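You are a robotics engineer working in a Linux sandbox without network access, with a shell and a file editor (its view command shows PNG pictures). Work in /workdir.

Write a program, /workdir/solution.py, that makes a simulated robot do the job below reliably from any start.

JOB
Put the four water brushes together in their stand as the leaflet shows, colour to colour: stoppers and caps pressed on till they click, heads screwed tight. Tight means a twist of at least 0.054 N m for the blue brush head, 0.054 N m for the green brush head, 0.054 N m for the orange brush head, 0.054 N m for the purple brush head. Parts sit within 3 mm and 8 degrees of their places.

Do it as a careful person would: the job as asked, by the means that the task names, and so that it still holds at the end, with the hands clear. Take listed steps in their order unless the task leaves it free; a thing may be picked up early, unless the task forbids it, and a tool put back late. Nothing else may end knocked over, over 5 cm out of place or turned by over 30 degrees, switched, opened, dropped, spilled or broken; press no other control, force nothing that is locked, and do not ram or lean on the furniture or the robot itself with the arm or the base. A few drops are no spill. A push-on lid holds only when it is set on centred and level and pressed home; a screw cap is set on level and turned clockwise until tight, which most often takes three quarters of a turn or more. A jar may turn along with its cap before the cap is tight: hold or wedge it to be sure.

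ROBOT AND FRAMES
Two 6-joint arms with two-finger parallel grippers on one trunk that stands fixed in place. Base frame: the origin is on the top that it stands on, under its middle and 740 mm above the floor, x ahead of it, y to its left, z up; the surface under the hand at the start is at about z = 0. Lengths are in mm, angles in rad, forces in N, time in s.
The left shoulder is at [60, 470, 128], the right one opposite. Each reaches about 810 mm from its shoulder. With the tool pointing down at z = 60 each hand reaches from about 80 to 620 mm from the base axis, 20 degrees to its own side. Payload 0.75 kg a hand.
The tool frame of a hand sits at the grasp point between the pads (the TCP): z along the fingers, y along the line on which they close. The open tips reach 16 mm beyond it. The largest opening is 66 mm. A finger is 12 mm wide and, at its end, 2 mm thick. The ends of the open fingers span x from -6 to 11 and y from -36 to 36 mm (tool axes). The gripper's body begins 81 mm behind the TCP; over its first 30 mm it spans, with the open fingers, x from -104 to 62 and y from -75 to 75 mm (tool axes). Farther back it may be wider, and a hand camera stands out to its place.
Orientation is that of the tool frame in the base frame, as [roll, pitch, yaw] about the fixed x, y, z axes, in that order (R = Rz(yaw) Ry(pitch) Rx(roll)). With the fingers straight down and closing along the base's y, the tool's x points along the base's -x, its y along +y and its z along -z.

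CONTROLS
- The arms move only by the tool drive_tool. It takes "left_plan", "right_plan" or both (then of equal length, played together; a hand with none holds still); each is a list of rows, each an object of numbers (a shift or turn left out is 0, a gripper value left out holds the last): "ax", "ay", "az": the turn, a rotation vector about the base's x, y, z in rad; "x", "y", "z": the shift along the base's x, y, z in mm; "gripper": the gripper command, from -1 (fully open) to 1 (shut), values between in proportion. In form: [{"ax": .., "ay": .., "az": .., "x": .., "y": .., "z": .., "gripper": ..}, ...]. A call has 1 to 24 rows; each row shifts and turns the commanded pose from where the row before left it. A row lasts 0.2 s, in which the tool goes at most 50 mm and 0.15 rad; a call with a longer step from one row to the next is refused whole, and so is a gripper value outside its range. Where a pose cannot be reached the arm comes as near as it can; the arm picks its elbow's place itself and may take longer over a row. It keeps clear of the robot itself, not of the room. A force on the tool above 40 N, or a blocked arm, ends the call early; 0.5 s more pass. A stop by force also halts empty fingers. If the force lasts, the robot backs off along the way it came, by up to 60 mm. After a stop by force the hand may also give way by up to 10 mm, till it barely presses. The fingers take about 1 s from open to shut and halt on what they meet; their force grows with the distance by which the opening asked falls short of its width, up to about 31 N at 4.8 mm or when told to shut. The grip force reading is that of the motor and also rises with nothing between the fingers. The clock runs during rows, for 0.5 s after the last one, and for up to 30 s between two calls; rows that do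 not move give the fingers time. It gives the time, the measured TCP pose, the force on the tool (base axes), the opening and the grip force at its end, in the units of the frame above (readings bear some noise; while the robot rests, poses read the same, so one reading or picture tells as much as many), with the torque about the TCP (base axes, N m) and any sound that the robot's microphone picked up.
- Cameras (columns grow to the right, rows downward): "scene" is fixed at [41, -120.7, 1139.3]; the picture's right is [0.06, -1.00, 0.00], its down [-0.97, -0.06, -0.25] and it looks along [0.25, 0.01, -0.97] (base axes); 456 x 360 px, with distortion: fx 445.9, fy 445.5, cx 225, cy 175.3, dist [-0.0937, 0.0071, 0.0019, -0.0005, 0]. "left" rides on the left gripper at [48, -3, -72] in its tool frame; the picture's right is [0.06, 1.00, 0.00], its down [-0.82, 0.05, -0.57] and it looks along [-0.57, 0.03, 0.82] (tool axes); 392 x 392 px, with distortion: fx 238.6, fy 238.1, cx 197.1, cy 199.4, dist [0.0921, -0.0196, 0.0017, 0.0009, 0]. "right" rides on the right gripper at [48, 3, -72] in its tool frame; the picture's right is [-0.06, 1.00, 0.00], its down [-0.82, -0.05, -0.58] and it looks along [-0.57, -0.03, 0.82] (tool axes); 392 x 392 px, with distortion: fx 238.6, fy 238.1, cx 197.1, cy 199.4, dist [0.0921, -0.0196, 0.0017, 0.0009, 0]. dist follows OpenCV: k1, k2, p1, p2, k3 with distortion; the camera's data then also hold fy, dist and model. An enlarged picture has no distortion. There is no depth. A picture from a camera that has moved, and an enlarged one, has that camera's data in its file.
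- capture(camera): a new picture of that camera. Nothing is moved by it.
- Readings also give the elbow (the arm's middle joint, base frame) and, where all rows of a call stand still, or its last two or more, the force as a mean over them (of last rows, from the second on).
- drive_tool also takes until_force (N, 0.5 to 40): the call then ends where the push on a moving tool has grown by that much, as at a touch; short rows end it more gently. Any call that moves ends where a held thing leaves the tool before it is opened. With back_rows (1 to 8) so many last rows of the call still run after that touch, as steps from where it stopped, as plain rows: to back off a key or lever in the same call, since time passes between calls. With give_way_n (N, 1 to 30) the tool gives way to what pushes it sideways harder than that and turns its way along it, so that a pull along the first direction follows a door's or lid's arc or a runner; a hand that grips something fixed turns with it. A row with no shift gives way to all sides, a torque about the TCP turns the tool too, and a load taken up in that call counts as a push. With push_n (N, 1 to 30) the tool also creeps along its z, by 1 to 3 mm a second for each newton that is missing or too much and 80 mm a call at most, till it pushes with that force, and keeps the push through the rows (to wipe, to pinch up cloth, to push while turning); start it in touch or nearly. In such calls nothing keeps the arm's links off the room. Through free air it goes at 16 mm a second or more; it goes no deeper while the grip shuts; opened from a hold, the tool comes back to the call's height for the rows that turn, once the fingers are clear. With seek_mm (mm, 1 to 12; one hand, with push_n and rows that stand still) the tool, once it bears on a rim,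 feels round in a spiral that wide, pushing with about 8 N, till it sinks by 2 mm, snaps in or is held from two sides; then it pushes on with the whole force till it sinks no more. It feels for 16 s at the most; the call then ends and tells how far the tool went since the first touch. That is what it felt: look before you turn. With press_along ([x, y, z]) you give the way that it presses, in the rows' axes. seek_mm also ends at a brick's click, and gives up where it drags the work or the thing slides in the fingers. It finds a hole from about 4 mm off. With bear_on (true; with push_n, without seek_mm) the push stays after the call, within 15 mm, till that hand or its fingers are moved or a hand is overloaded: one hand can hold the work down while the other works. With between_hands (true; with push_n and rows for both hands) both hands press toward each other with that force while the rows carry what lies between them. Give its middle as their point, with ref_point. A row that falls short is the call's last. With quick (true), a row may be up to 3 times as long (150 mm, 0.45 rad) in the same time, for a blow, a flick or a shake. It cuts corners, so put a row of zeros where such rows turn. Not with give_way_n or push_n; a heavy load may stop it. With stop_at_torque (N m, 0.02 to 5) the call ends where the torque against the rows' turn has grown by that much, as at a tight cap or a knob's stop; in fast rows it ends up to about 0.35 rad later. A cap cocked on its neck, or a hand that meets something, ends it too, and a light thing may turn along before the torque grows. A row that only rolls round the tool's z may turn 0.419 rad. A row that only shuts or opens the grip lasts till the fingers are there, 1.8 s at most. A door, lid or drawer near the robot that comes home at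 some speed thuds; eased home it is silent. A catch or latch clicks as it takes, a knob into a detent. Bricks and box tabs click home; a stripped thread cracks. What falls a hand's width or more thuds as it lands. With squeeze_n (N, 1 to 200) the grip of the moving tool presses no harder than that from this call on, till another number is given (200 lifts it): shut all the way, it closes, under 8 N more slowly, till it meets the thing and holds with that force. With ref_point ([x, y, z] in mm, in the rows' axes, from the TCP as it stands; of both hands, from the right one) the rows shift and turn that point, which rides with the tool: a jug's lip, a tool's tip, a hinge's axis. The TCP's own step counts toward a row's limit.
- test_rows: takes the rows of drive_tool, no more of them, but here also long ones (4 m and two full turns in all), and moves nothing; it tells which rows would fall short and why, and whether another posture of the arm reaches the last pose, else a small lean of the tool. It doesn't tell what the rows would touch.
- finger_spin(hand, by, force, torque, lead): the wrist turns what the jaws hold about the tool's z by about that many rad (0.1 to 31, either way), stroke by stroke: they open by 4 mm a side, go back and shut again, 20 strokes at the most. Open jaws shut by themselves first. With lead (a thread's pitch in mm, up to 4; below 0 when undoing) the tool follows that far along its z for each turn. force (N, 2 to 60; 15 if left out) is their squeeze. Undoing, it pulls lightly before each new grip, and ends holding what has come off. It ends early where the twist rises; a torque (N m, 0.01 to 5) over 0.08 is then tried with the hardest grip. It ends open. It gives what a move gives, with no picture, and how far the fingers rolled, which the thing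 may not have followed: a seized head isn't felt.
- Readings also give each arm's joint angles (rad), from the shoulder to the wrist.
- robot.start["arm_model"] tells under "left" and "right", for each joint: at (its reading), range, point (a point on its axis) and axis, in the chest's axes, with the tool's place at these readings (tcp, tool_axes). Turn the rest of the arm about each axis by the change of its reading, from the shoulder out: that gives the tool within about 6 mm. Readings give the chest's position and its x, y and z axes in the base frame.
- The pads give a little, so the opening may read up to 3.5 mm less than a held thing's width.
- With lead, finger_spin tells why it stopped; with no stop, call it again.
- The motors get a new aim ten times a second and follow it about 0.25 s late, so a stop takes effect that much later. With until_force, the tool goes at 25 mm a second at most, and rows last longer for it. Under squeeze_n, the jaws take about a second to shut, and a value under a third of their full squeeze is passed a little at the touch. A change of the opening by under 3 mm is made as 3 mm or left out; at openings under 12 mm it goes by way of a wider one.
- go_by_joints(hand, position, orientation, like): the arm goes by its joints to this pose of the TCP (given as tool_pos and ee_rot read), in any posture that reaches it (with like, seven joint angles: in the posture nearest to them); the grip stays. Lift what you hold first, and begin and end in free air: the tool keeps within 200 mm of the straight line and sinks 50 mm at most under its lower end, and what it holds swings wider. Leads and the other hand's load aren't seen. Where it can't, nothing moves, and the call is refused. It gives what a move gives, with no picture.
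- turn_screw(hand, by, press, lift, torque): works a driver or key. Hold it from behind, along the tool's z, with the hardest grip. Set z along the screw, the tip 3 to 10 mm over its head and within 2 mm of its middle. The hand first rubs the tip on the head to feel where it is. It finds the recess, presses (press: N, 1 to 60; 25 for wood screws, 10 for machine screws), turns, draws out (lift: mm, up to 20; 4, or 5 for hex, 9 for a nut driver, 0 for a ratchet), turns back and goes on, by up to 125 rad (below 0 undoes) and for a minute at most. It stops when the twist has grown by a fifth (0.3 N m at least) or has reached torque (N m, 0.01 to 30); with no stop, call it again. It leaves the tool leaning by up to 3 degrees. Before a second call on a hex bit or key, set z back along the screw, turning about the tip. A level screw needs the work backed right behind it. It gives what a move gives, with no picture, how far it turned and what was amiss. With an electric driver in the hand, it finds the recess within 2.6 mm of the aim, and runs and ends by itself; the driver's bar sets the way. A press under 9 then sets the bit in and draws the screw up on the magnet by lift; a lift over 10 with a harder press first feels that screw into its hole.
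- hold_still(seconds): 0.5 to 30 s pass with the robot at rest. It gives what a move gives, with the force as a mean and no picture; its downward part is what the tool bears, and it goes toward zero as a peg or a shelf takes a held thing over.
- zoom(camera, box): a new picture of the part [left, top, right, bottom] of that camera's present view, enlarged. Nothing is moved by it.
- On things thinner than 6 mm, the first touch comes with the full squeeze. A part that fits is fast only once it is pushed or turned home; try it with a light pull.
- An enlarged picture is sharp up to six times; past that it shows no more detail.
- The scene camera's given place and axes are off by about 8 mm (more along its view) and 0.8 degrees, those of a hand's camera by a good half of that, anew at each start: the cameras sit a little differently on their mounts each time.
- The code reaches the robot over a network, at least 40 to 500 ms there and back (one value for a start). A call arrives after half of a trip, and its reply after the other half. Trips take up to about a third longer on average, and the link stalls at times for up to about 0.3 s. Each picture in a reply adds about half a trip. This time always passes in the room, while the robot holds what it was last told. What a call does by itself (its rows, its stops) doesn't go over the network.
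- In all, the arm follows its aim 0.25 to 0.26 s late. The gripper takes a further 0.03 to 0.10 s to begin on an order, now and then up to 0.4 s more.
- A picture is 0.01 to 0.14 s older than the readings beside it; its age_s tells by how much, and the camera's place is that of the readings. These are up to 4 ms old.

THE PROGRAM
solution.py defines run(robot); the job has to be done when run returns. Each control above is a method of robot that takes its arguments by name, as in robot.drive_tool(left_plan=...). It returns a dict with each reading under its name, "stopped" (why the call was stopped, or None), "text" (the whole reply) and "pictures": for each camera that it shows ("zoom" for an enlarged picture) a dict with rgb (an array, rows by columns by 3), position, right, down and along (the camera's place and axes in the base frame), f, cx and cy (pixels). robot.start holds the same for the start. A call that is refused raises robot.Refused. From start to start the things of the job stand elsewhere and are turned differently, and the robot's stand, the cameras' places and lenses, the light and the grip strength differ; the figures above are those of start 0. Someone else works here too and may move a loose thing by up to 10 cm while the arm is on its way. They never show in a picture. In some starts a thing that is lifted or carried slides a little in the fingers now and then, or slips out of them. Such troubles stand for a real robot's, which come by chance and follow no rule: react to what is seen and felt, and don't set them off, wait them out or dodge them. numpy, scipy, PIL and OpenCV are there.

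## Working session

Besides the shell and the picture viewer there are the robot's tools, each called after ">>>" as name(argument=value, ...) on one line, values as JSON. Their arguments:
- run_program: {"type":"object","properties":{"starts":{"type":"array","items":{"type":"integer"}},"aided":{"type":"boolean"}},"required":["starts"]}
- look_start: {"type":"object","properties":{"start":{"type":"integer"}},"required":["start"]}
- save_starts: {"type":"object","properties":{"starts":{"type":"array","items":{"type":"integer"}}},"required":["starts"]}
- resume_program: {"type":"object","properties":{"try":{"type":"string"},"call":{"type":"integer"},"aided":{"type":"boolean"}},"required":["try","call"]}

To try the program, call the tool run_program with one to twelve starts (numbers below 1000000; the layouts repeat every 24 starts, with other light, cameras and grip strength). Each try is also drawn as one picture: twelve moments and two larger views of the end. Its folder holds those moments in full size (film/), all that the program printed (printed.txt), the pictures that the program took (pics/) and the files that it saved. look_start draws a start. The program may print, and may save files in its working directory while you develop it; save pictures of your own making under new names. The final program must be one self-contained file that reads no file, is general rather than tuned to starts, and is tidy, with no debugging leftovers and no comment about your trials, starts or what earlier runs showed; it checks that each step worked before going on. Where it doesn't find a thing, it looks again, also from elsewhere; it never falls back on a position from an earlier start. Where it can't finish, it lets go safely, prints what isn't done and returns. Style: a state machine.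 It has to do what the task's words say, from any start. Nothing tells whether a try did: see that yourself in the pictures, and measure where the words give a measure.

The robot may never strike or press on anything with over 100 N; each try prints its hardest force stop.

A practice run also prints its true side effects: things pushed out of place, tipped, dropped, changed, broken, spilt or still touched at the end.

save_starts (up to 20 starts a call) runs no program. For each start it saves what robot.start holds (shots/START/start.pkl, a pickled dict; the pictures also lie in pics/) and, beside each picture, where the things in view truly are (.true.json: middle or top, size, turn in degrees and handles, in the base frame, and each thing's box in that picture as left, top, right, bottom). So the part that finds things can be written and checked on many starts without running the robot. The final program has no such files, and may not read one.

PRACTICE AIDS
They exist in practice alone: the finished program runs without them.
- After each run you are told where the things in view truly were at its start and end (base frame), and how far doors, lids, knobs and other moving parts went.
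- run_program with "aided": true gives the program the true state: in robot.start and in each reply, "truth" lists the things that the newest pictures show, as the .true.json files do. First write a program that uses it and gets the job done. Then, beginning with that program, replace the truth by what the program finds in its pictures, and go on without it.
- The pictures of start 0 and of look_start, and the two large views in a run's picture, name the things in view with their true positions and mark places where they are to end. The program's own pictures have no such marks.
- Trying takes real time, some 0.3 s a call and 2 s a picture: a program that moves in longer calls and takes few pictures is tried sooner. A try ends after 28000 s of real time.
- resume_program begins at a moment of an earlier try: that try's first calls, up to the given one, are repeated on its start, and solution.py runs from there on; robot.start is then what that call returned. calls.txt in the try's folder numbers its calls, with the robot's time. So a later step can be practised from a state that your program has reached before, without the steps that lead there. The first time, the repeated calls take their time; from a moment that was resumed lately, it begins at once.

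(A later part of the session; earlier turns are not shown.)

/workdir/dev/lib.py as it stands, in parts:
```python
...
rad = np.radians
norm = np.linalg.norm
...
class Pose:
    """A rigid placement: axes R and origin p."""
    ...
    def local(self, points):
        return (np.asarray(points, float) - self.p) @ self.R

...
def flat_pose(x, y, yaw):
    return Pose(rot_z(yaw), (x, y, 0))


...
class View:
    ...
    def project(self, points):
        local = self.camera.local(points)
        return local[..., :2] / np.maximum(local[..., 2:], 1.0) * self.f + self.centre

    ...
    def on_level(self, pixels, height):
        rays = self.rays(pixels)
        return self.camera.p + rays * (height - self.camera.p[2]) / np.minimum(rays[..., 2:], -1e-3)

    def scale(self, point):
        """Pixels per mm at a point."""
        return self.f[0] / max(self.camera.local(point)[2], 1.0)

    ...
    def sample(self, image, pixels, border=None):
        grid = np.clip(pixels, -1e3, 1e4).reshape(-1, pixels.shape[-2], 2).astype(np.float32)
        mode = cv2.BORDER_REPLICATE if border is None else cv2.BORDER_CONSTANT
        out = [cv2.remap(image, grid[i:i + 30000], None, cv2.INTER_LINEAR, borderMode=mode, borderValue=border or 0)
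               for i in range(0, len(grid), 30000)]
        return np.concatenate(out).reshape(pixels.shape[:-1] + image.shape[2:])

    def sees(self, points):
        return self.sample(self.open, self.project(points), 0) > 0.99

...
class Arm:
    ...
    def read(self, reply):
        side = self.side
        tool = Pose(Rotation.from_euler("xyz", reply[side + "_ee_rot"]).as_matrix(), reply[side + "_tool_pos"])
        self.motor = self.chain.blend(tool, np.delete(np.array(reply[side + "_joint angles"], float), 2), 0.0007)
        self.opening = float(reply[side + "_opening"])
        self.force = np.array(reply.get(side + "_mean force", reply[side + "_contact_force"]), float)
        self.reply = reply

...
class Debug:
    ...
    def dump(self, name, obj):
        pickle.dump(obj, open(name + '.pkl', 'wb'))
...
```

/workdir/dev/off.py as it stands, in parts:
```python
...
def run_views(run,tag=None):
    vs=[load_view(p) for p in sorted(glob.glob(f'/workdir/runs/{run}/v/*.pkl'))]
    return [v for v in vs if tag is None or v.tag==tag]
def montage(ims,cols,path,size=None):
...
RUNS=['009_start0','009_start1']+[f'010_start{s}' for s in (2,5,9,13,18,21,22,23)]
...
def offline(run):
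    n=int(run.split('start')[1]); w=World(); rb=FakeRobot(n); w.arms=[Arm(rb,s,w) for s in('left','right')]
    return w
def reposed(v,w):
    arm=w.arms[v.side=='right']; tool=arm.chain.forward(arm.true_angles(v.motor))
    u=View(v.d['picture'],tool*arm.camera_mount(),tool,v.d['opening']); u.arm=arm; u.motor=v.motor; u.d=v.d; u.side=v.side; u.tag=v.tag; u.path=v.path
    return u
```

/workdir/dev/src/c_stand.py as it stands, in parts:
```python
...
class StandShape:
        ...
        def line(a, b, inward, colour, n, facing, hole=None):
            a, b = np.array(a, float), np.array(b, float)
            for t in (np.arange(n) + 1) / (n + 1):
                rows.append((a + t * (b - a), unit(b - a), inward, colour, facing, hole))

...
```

View /workdir/my/m.png

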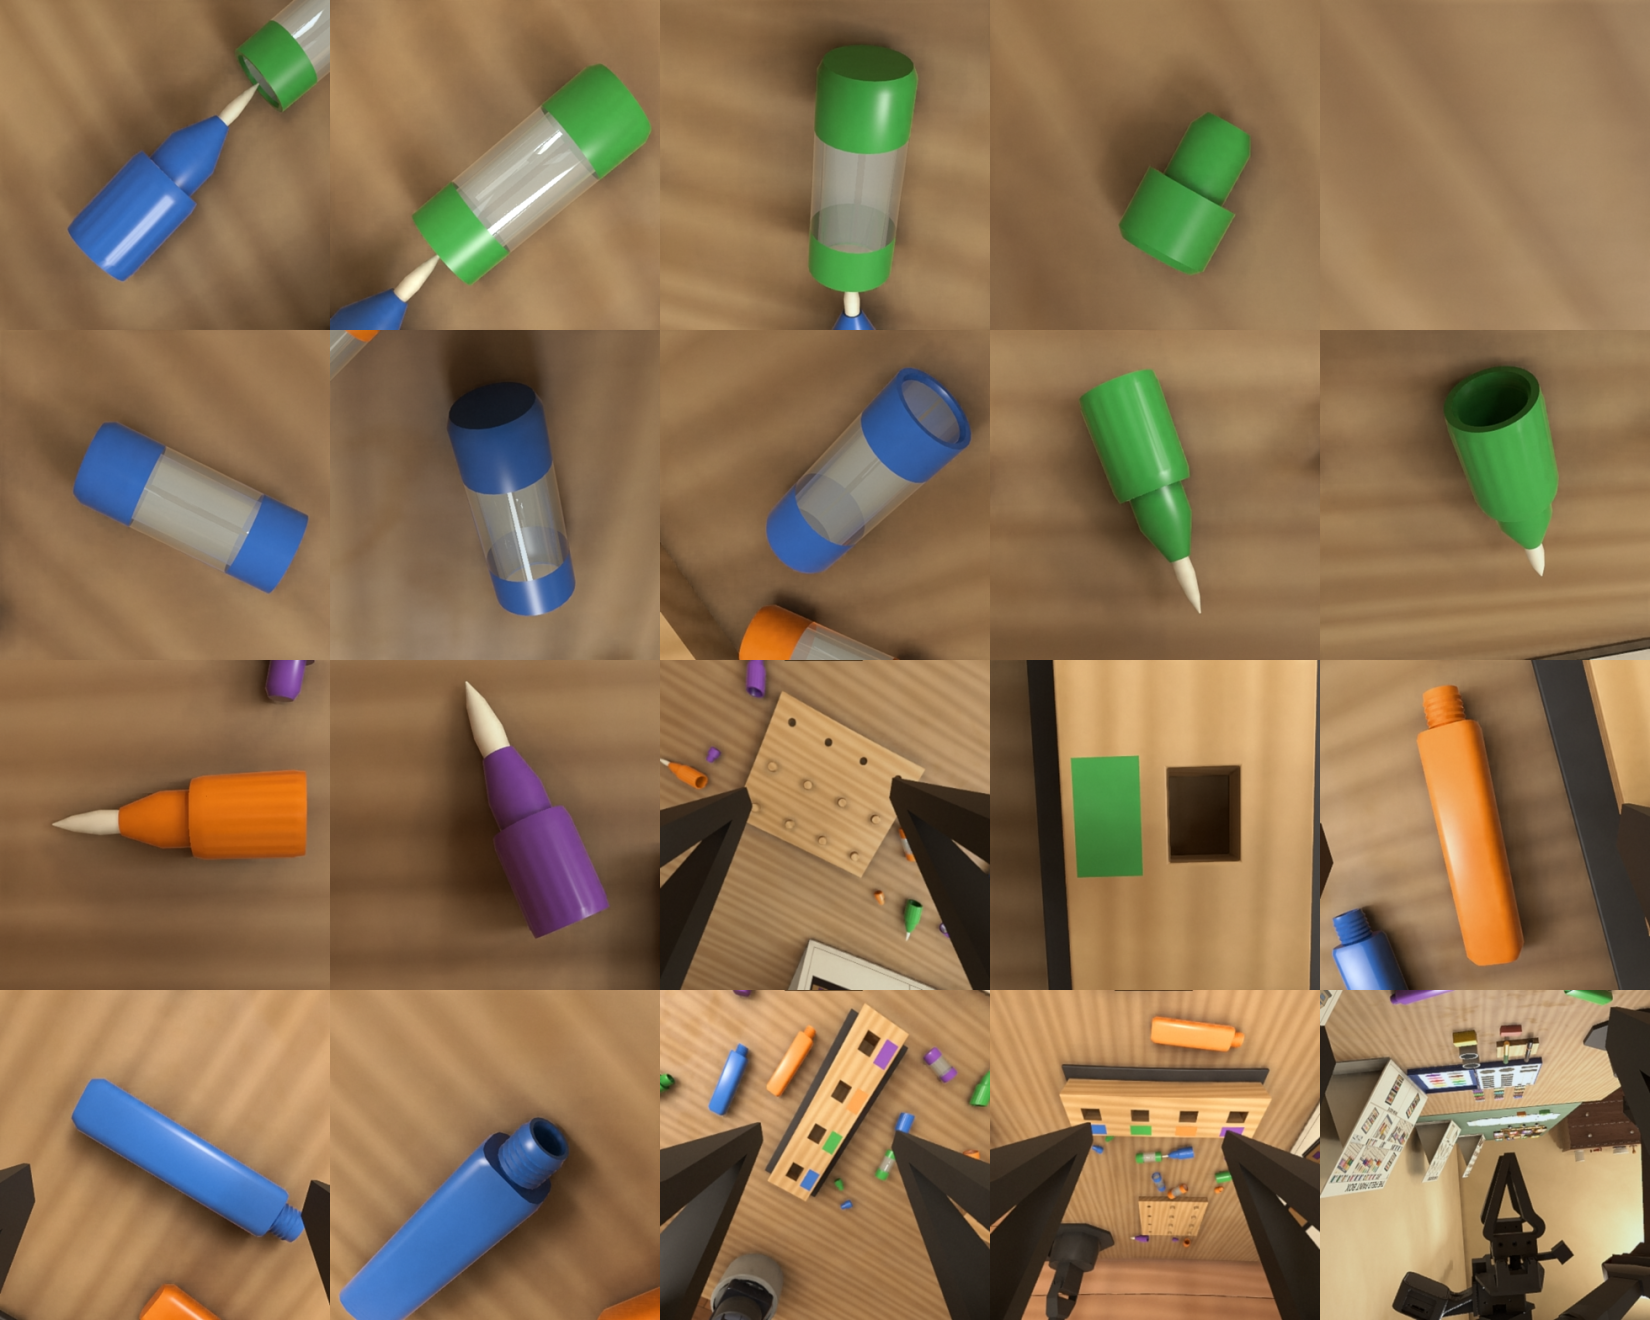

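```bash
cd /workdir/dev; cat >> off.py <<'EOF'
def calibrated(run):
    w=offline(run); c=pickle.load(open('/workdir/dev/cal2.pkl','rb'))[run]
    for a,e in zip(w.arms,c['errors']): a.errors=e
    w.stand=Pose(*c['stand']); w.truth=pickle.load(open(f'/workdir/runs/{run}/cal.pkl','rb'))['truth']
    return w
EOF
cat > col1.py <<'EOF'
from off import *
np.set_printoptions(precision=2,suppress=True,linewidth=260,floatmode='fixed')
out=np.full((900,1800,3),255,np.uint8); rng=np.random.default_rng(0)
def plot(c,col,ox,ref=None):
    l=np.log(c+10.); u=l[:,0]-l[:,1]; v=l[:,1]-l[:,2]
    if ref is not None: u=u-ref[0]; v=v-ref[1]
    for x,y in zip(u,v):
        px,py=int(ox+450+x*330),int(450-y*330)
        if 0<=px<1800 and 0<=py<900: out[py,px]=col
for r in RUNS:
    w=calibrated(r); W=[]
    for v in run_views(r,'survey'):
        v=reposed(v,w); l=np.log(v.rgb[v.open>0.5]+10); ref=np.median(np.c_[l[:,0]-l[:,1],l[:,1]-l[:,2]],0); W.append(np.r_[ref,np.median(v.rgb[v.open>.5][:,0])])
        bl=cv2.GaussianBlur(v.rgb,(0,0),0.7)
        m=v.open.copy()
        for n,t in w.truth.items():
            c=np.array(t['centre'])
            if any(k in n for k in('barrel','stopper','head','cap')):
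                p=v.project(c); cv2.circle(m,tuple(np.clip(p,-999,999).astype(int)),int(v.scale(c)*(62 if 'barrel' in n else 42)),0,-1)
            if 'barrel' in n or 'head' in n:
                pts=c+rng.uniform(-2.5,2.5,(60,3))*[1,1,0]+[0,0,4]; ok=v.sees(pts[None])[0]
                if ok.all():
                    cc=v.sample(bl,v.project(pts)[None])[0]; col=dict(blue=(255,0,0),green=(0,160,0),orange=(0,120,255),purple=(200,0,200))[n.split()[0]]
                    plot(cc,col,0); plot(cc,col,900,ref)
        g=v.on_level(np.dstack(np.meshgrid(np.arange(392),np.arange(392))),0); sl=np.abs(w.stand.local(g)[...,:2]-[0,-4]); m[(sl[...,0]<150)&(sl[...,1]<70)]=0; m[g[...,0]>430]=0
        cc=bl[m>0.5]
        if len(cc): cc=cc[rng.integers(len(cc),size=500)]; plot(cc,(90,90,90),0); plot(cc,(90,90,90),900,ref)
    W=np.array(W); print(r,np.median(W[:6],0),np.median(W[6:],0))
for ox in(0,900):
    for k in np.arange(-1,1.01,.5):
        cv2.line(out,(int(ox+450+k*330),0),(int(ox+450+k*330),900),(220,220,220) if k else (150,150,150)); cv2.line(out,(ox,int(450-k*330)),(ox+900,int(450-k*330)),(220,220,220) if k else (150,150,150))
cv2.imwrite('/workdir/my/m.png',out)
EOF
python3 col1.py
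```

```text
009_start0 [  0.25   0.36 202.00] [  0.23   0.35 160.00]
009_start1 [  0.24   0.31 204.50] [  0.25   0.35 169.00]
010_start2 [  0.25   0.33 165.50] [  0.29   0.36 148.00]
010_start5 [  0.20   0.26 185.50] [  0.28   0.33 170.00]
010_start9 [  0.24   0.39 188.50] [  0.29   0.43 155.00]
010_start13 [  0.25   0.33 175.00] [  0.22   0.34 162.00]
010_start18 [  0.21   0.29 185.50] [  0.22   0.32 167.00]
010_start21 [  0.25   0.33 185.00] [  0.26   0.35 159.00]
010_start22 [  0.23   0.36 177.00] [  0.28   0.39 158.00]
010_start23 [  0.24   0.32 251.50] [  0.25   0.35 187.00]
```

View /workdir/my/m.png

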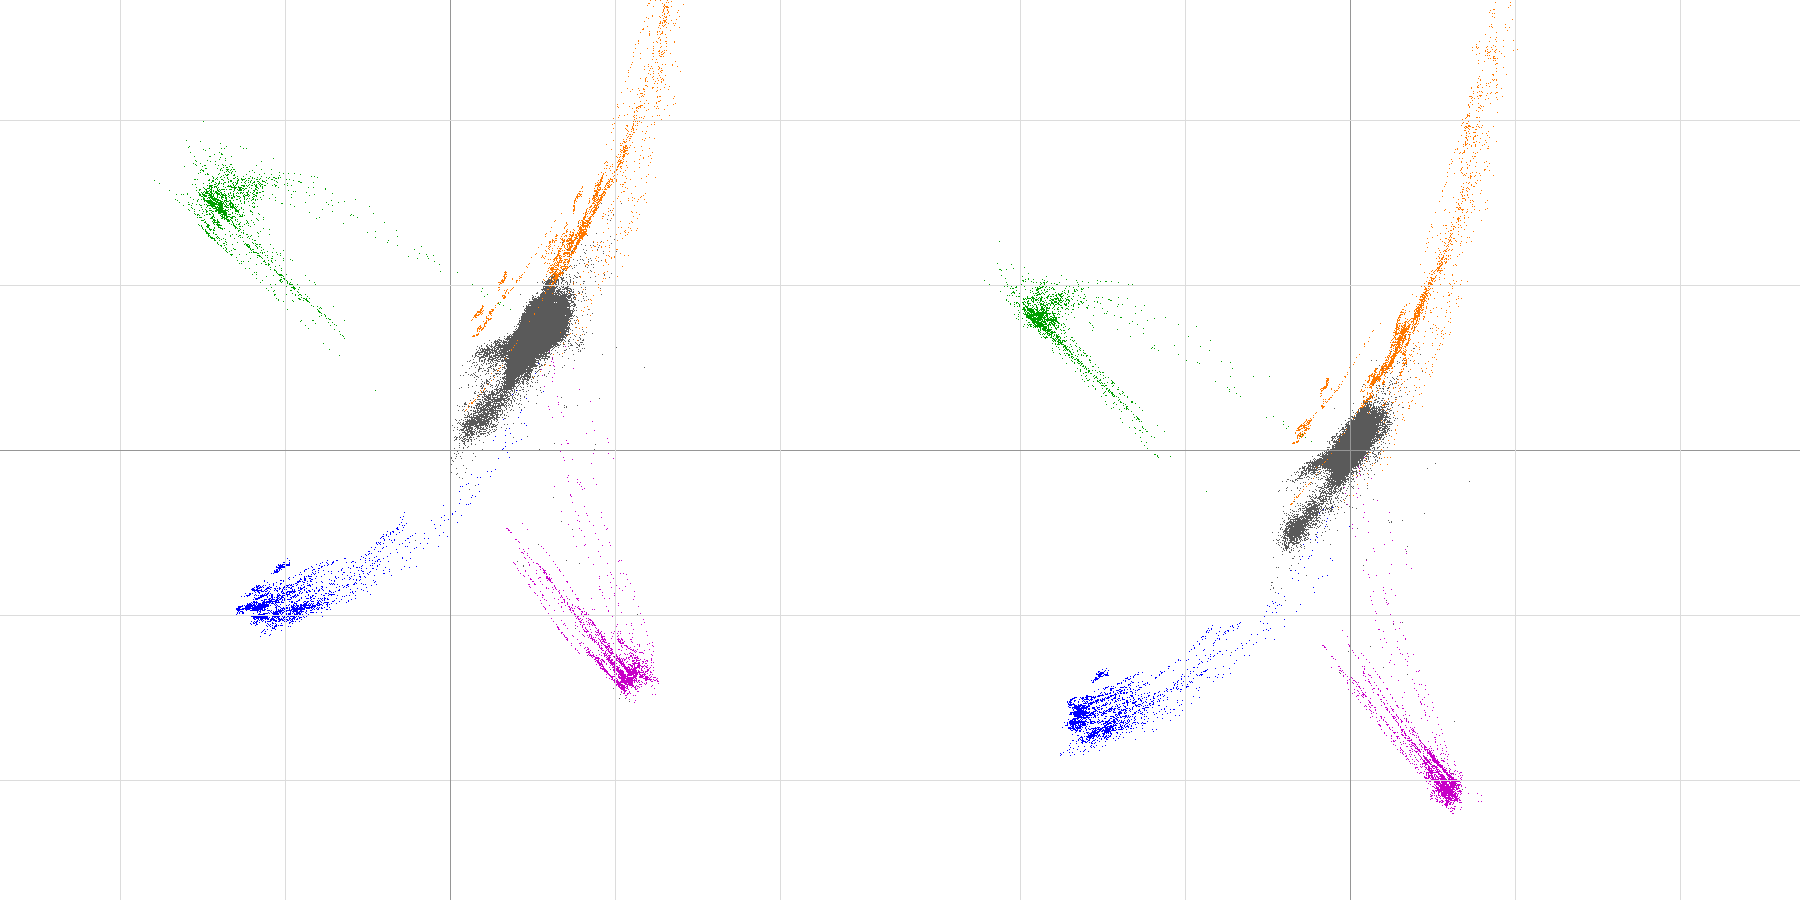

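```bash
cd /workdir/dev; python3 - <<'EOF'
s=open('col1.py').read()
a=s.index('def plot'); b=s.index('for r in RUNS')
s=s[:a]+'''def plot(c,col,ox,ref=None):
    for x,y in zip(c[:,0],c[:,2] if ox==0 else c[:,1]):
        px,py=int(ox+x*3.4),int(890-y*3.4)
        if col[0]!=255 and col[1]!=160 and col[0]!=200: out[py,px]=col
'''+s[b:]
a=s.index('for ox in(0,900)')
s=s[:a]+'''for ox in(0,900):
    for k in range(0,256,50): cv2.line(out,(int(ox+k*3.4),0),(int(ox+k*3.4),900),(220,220,220)); cv2.line(out,(ox,int(890-k*3.4)),(ox+900,int(890-k*3.4)),(220,220,220))
cv2.imwrite('/workdir/my/m.png',cv2.erode(out,np.ones((2,2),np.uint8)))
'''
open('col2.py','w').write(s)
EOF
python3 col2.py >/dev/null
```

```text
(no output)
```

View /workdir/my/m.png

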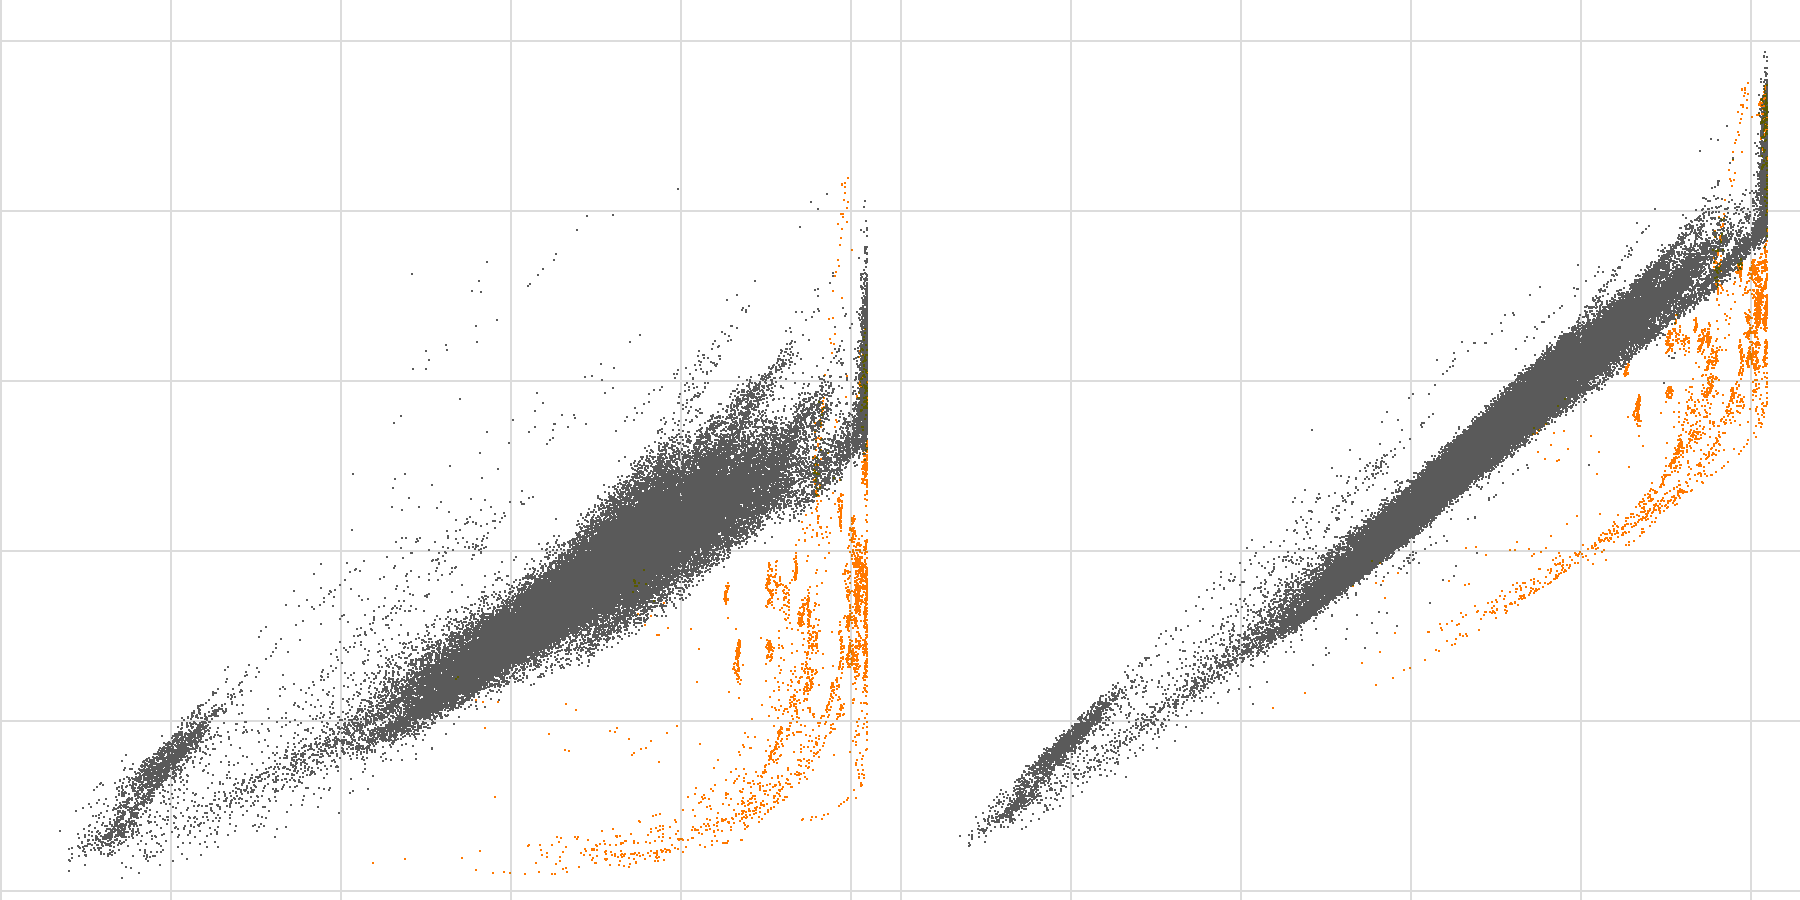

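```bash
cd /workdir/dev; python3 - <<'EOF'
from off import *
vs=run_views('010_start23')
print([(v.tag,v.side,int(np.median(v.rgb[...,0])),int(v.rgb.mean())) for v in vs])
s=[v for v in vs if v.tag=='survey'][:6]; c=[vs[0],vs[1]]
for n in range(24):
    d=pickle.load(open(f'/workdir/shots/{n}/start.pkl','rb')); print(n,[int(d['pictures'][k]['rgb'].mean()) for k in('left','right','scene')],end=' ')
montage([v.rgb for v in s+c],4,'/workdir/my/m.png',392)
EOF
```

```text
[('cal', 'left', 213, 143), ('cal', 'left', 190, 127), ('cal', 'left', 204, 139), ('cal', 'left', 226, 139), ('cal', 'left', 194, 124), ('cal', 'left', 188, 125), ('cal', 'left', 215, 142), ('cal', 'left', 233, 150), ('cal', 'left', 222, 144), ('cal', 'left', 219, 137), ('survey', 'left', 252, 182), ('survey', 'left', 253, 186), ('survey', 'left', 247, 179), ('survey', 'left', 253, 184), ('survey', 'left', 249, 177), ('survey', 'left', 243, 180), ('cal', 'right', 183, 123), ('cal', 'right', 168, 122), ('cal', 'right', 191, 131), ('cal', 'right', 205, 142), ('cal', 'right', 184, 129), ('cal', 'right', 184, 128), ('cal', 'right', 186, 125), ('cal', 'right', 188, 132), ('cal', 'right', 204, 141), ('survey', 'right', 199, 153), ('survey', 'right', 211, 155), ('survey', 'right', 193, 144), ('survey', 'right', 177, 124), ('survey', 'right', 193, 143), ('survey', 'right', 185, 137), ('survey', 'right', 167, 121), ('survey', 'right', 180, 134), ('survey', 'right', 142, 95)]
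0 [121, 130, 110] 1 [124, 121, 121] 2 [105, 103, 116] 3 [141, 143, 132] 4 [121, 97, 109] 5 [126, 113, 122] 6 [135, 147, 141] 7 [115, 117, 110] 8 [124, 128, 130] 9 [128, 110, 115] 10 [124, 106, 129] 11 [125, 110, 118] 12 [151, 136, 144] 13 [111, 111, 126] 14 [123, 129, 115] 15 [150, 145, 135] 16 [162, 141, 140] 17 [140, 137, 144] 18 [111, 121, 121] 19 [140, 129, 155] 20 [143, 127, 129] 21 [115, 114, 119] 22 [117, 114, 94] 23 [165, 125, 134] 
```

View /workdir/my/m.png

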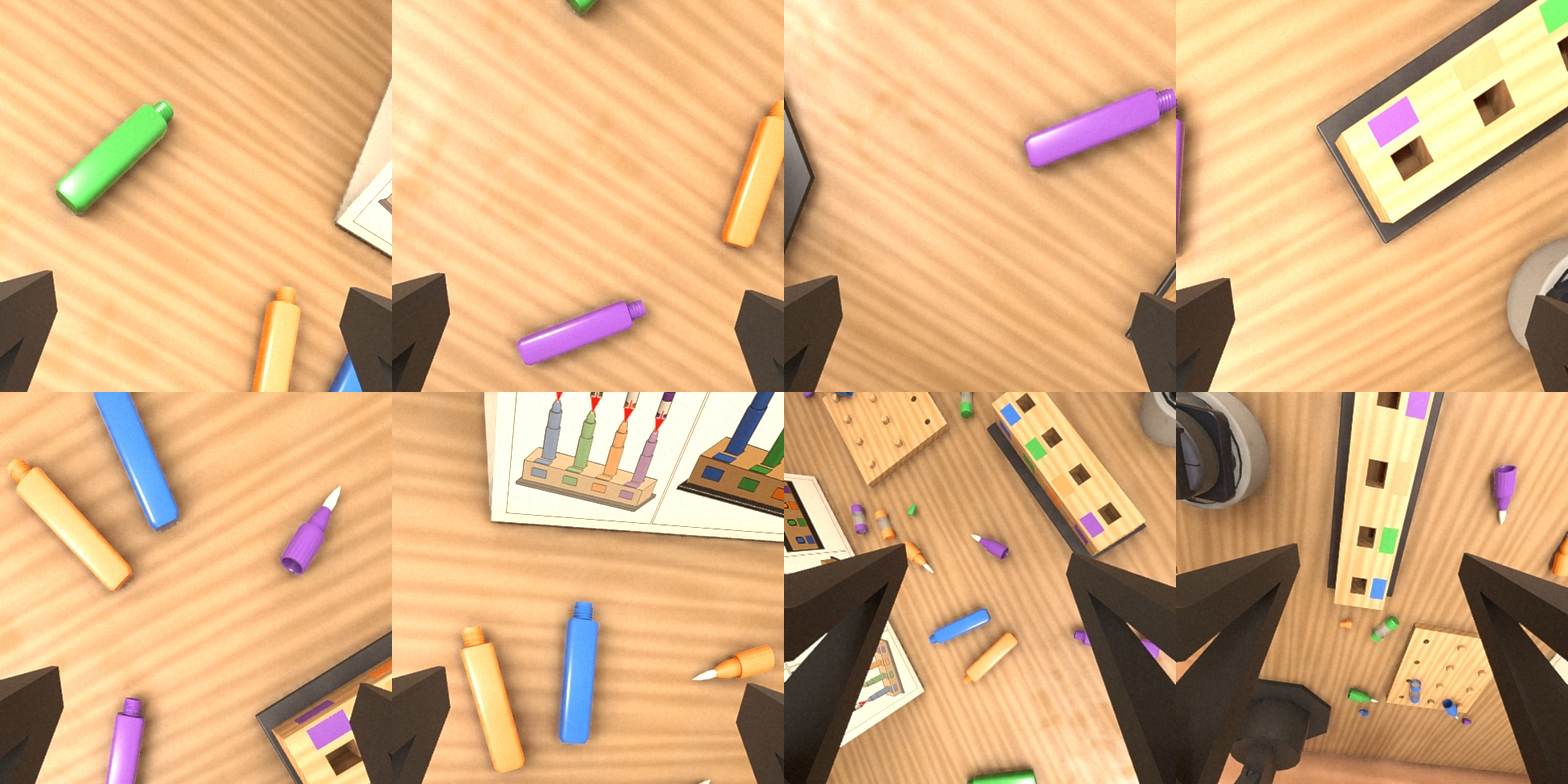

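```bash
cd /workdir/dev; python3 - <<'EOF'
from off import *
import json
np.set_printoptions(precision=0,suppress=True,linewidth=260)
T={}
for n in range(24):
    t={}
    for f in glob.glob(f'/workdir/shots/{n}/**/*.true.json',recursive=True):
        d=json.load(open(f)); d=d if isinstance(d,list) else d.get('things',d)
        for x in d: t[x['name']]=x
    T[n]=t; s=t['brush stand']; P=flat_pose(*s['centre'][:2],rad(s['yaw']))
    H=P([[x,4,0] for x in(-90,-30,30,90)])[:,:2]
    dl,dr=(norm(H-[60,y],axis=1) for y in(470,-470))
    g=lambda k:(t[k]['centre'][:2],t[k]['yaw']) if k in t else None
    print(n,g('brush stand'),'L',dl,'R',dr,'min',np.minimum(dl,dr).max().round(),'| board',g('peg board'),'leaf',g('leaflet'))
pickle.dump(T,open('truth24.pkl','wb'))
EOF
```

```text
0 ([312.0, 25.0], -1.0) L [468. 493. 524. 559.] R [526. 547. 573. 604.] min 559.0 | board None leaf None
1 ([190.0, 49.0], 173.0) L [488. 457. 433. 416.] R [550. 536. 528. 528.] min 488.0 | board None leaf None
2 ([259.0, -59.0], -177.0) L [602. 579. 561. 549.] R [503. 468. 439. 417.] min 503.0 | board None leaf None
3 ([340.0, -20.0], -90.0) L [491. 541. 592. 646.] R [610. 558. 507. 459.] min 541.0 | board None leaf None
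4 ([250.0, -35.0], -176.0) L [575. 553. 536. 525.] R [519. 486. 458. 436.] min 519.0 | board None leaf None
5 ([352.0, -87.0], -177.0) L [675. 646. 621. 601.] R [542. 499. 460. 425.] min 542.0 | board None leaf None
6 ([346.0, -18.0], -89.0) L [491. 542. 594. 647.] R [614. 562. 512. 465.] min 542.0 | board None leaf None
7 ([372.0, -6.0], -93.0) L [502. 548. 596. 646.] R [640. 587. 536. 487.] min 548.0 | board None leaf None
8 ([334.0, -17.0], -91.0) L [486. 535. 587. 640.] R [611. 557. 506. 456.] min 535.0 | board None leaf None
9 ([266.0, 52.0], 175.0) L [521. 486. 455. 430.] R [589. 567. 549. 539.] min 521.0 | board None leaf ([538.0, 20.0], -93.0)
10 ([334.0, -25.0], -91.0) L [492. 542. 594. 647.] R [604. 551. 499. 450.] min 542.0 | board None leaf None
11 ([377.0, -68.0], 75.0) L [688. 643. 601. 562.] R [429. 483. 538. 594.] min 562.0 | board ([349.0, -334.0], -94.0) leaf None
12 ([268.0, -44.0], 0.0) L [523. 540. 563. 591.] R [446. 465. 491. 523.] min 523.0 | board None leaf None
13 ([347.0, -30.0], -91.0) L [504. 553. 604. 657.] R [605. 553. 502. 454.] min 553.0 | board ([340.0, -275.0], -90.0) leaf ([619.0, -16.0], -88.0)
14 ([255.0, -128.0], -176.0) L [660. 641. 626. 617.] R [447. 408. 374. 348.] min 447.0 | board None leaf None
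15 ([340.0, -20.0], -90.0) L [491. 541. 592. 646.] R [610. 558. 507. 459.] min 541.0 | board None leaf None
16 ([356.0, -5.0], -92.0) L [490. 537. 587. 638.] R [632. 579. 528. 478.] min 537.0 | board ([340.0, -275.0], -90.0) leaf ([613.0, -35.0], -92.0)
17 ([353.0, -26.0], -89.0) L [502. 552. 604. 658.] R [610. 559. 510. 463.] min 552.0 | board ([340.0, -275.0], -90.0) leaf ([624.0, -15.0], -89.0)
18 ([308.0, -14.0], -87.0) L [465. 518. 573. 628.] R [599. 547. 496. 447.] min 518.0 | board None leaf None
19 ([208.0, -6.0], 1.0) L [477. 487. 504. 527.] R [470. 482. 501. 526.] min 526.0 | board None leaf None
20 ([332.0, -7.0], -96.0) L [482. 527. 576. 626.] R [621. 566. 512. 459.] min 527.0 | board None leaf None
21 ([317.0, 24.0], -26.0) L [440. 488. 538. 590.] R [566. 561. 562. 570.] min 570.0 | board ([353.0, -266.0], -94.0) leaf None
22 ([355.0, -76.0], -84.0) L [540. 595. 650. 706.] R [564. 517. 473. 434.] min 540.0 | board None leaf None
23 ([165.0, -15.0], 92.0) L [584. 525. 466. 407.] R [379. 437. 495. 554.] min 466.0 | board None leaf None
```

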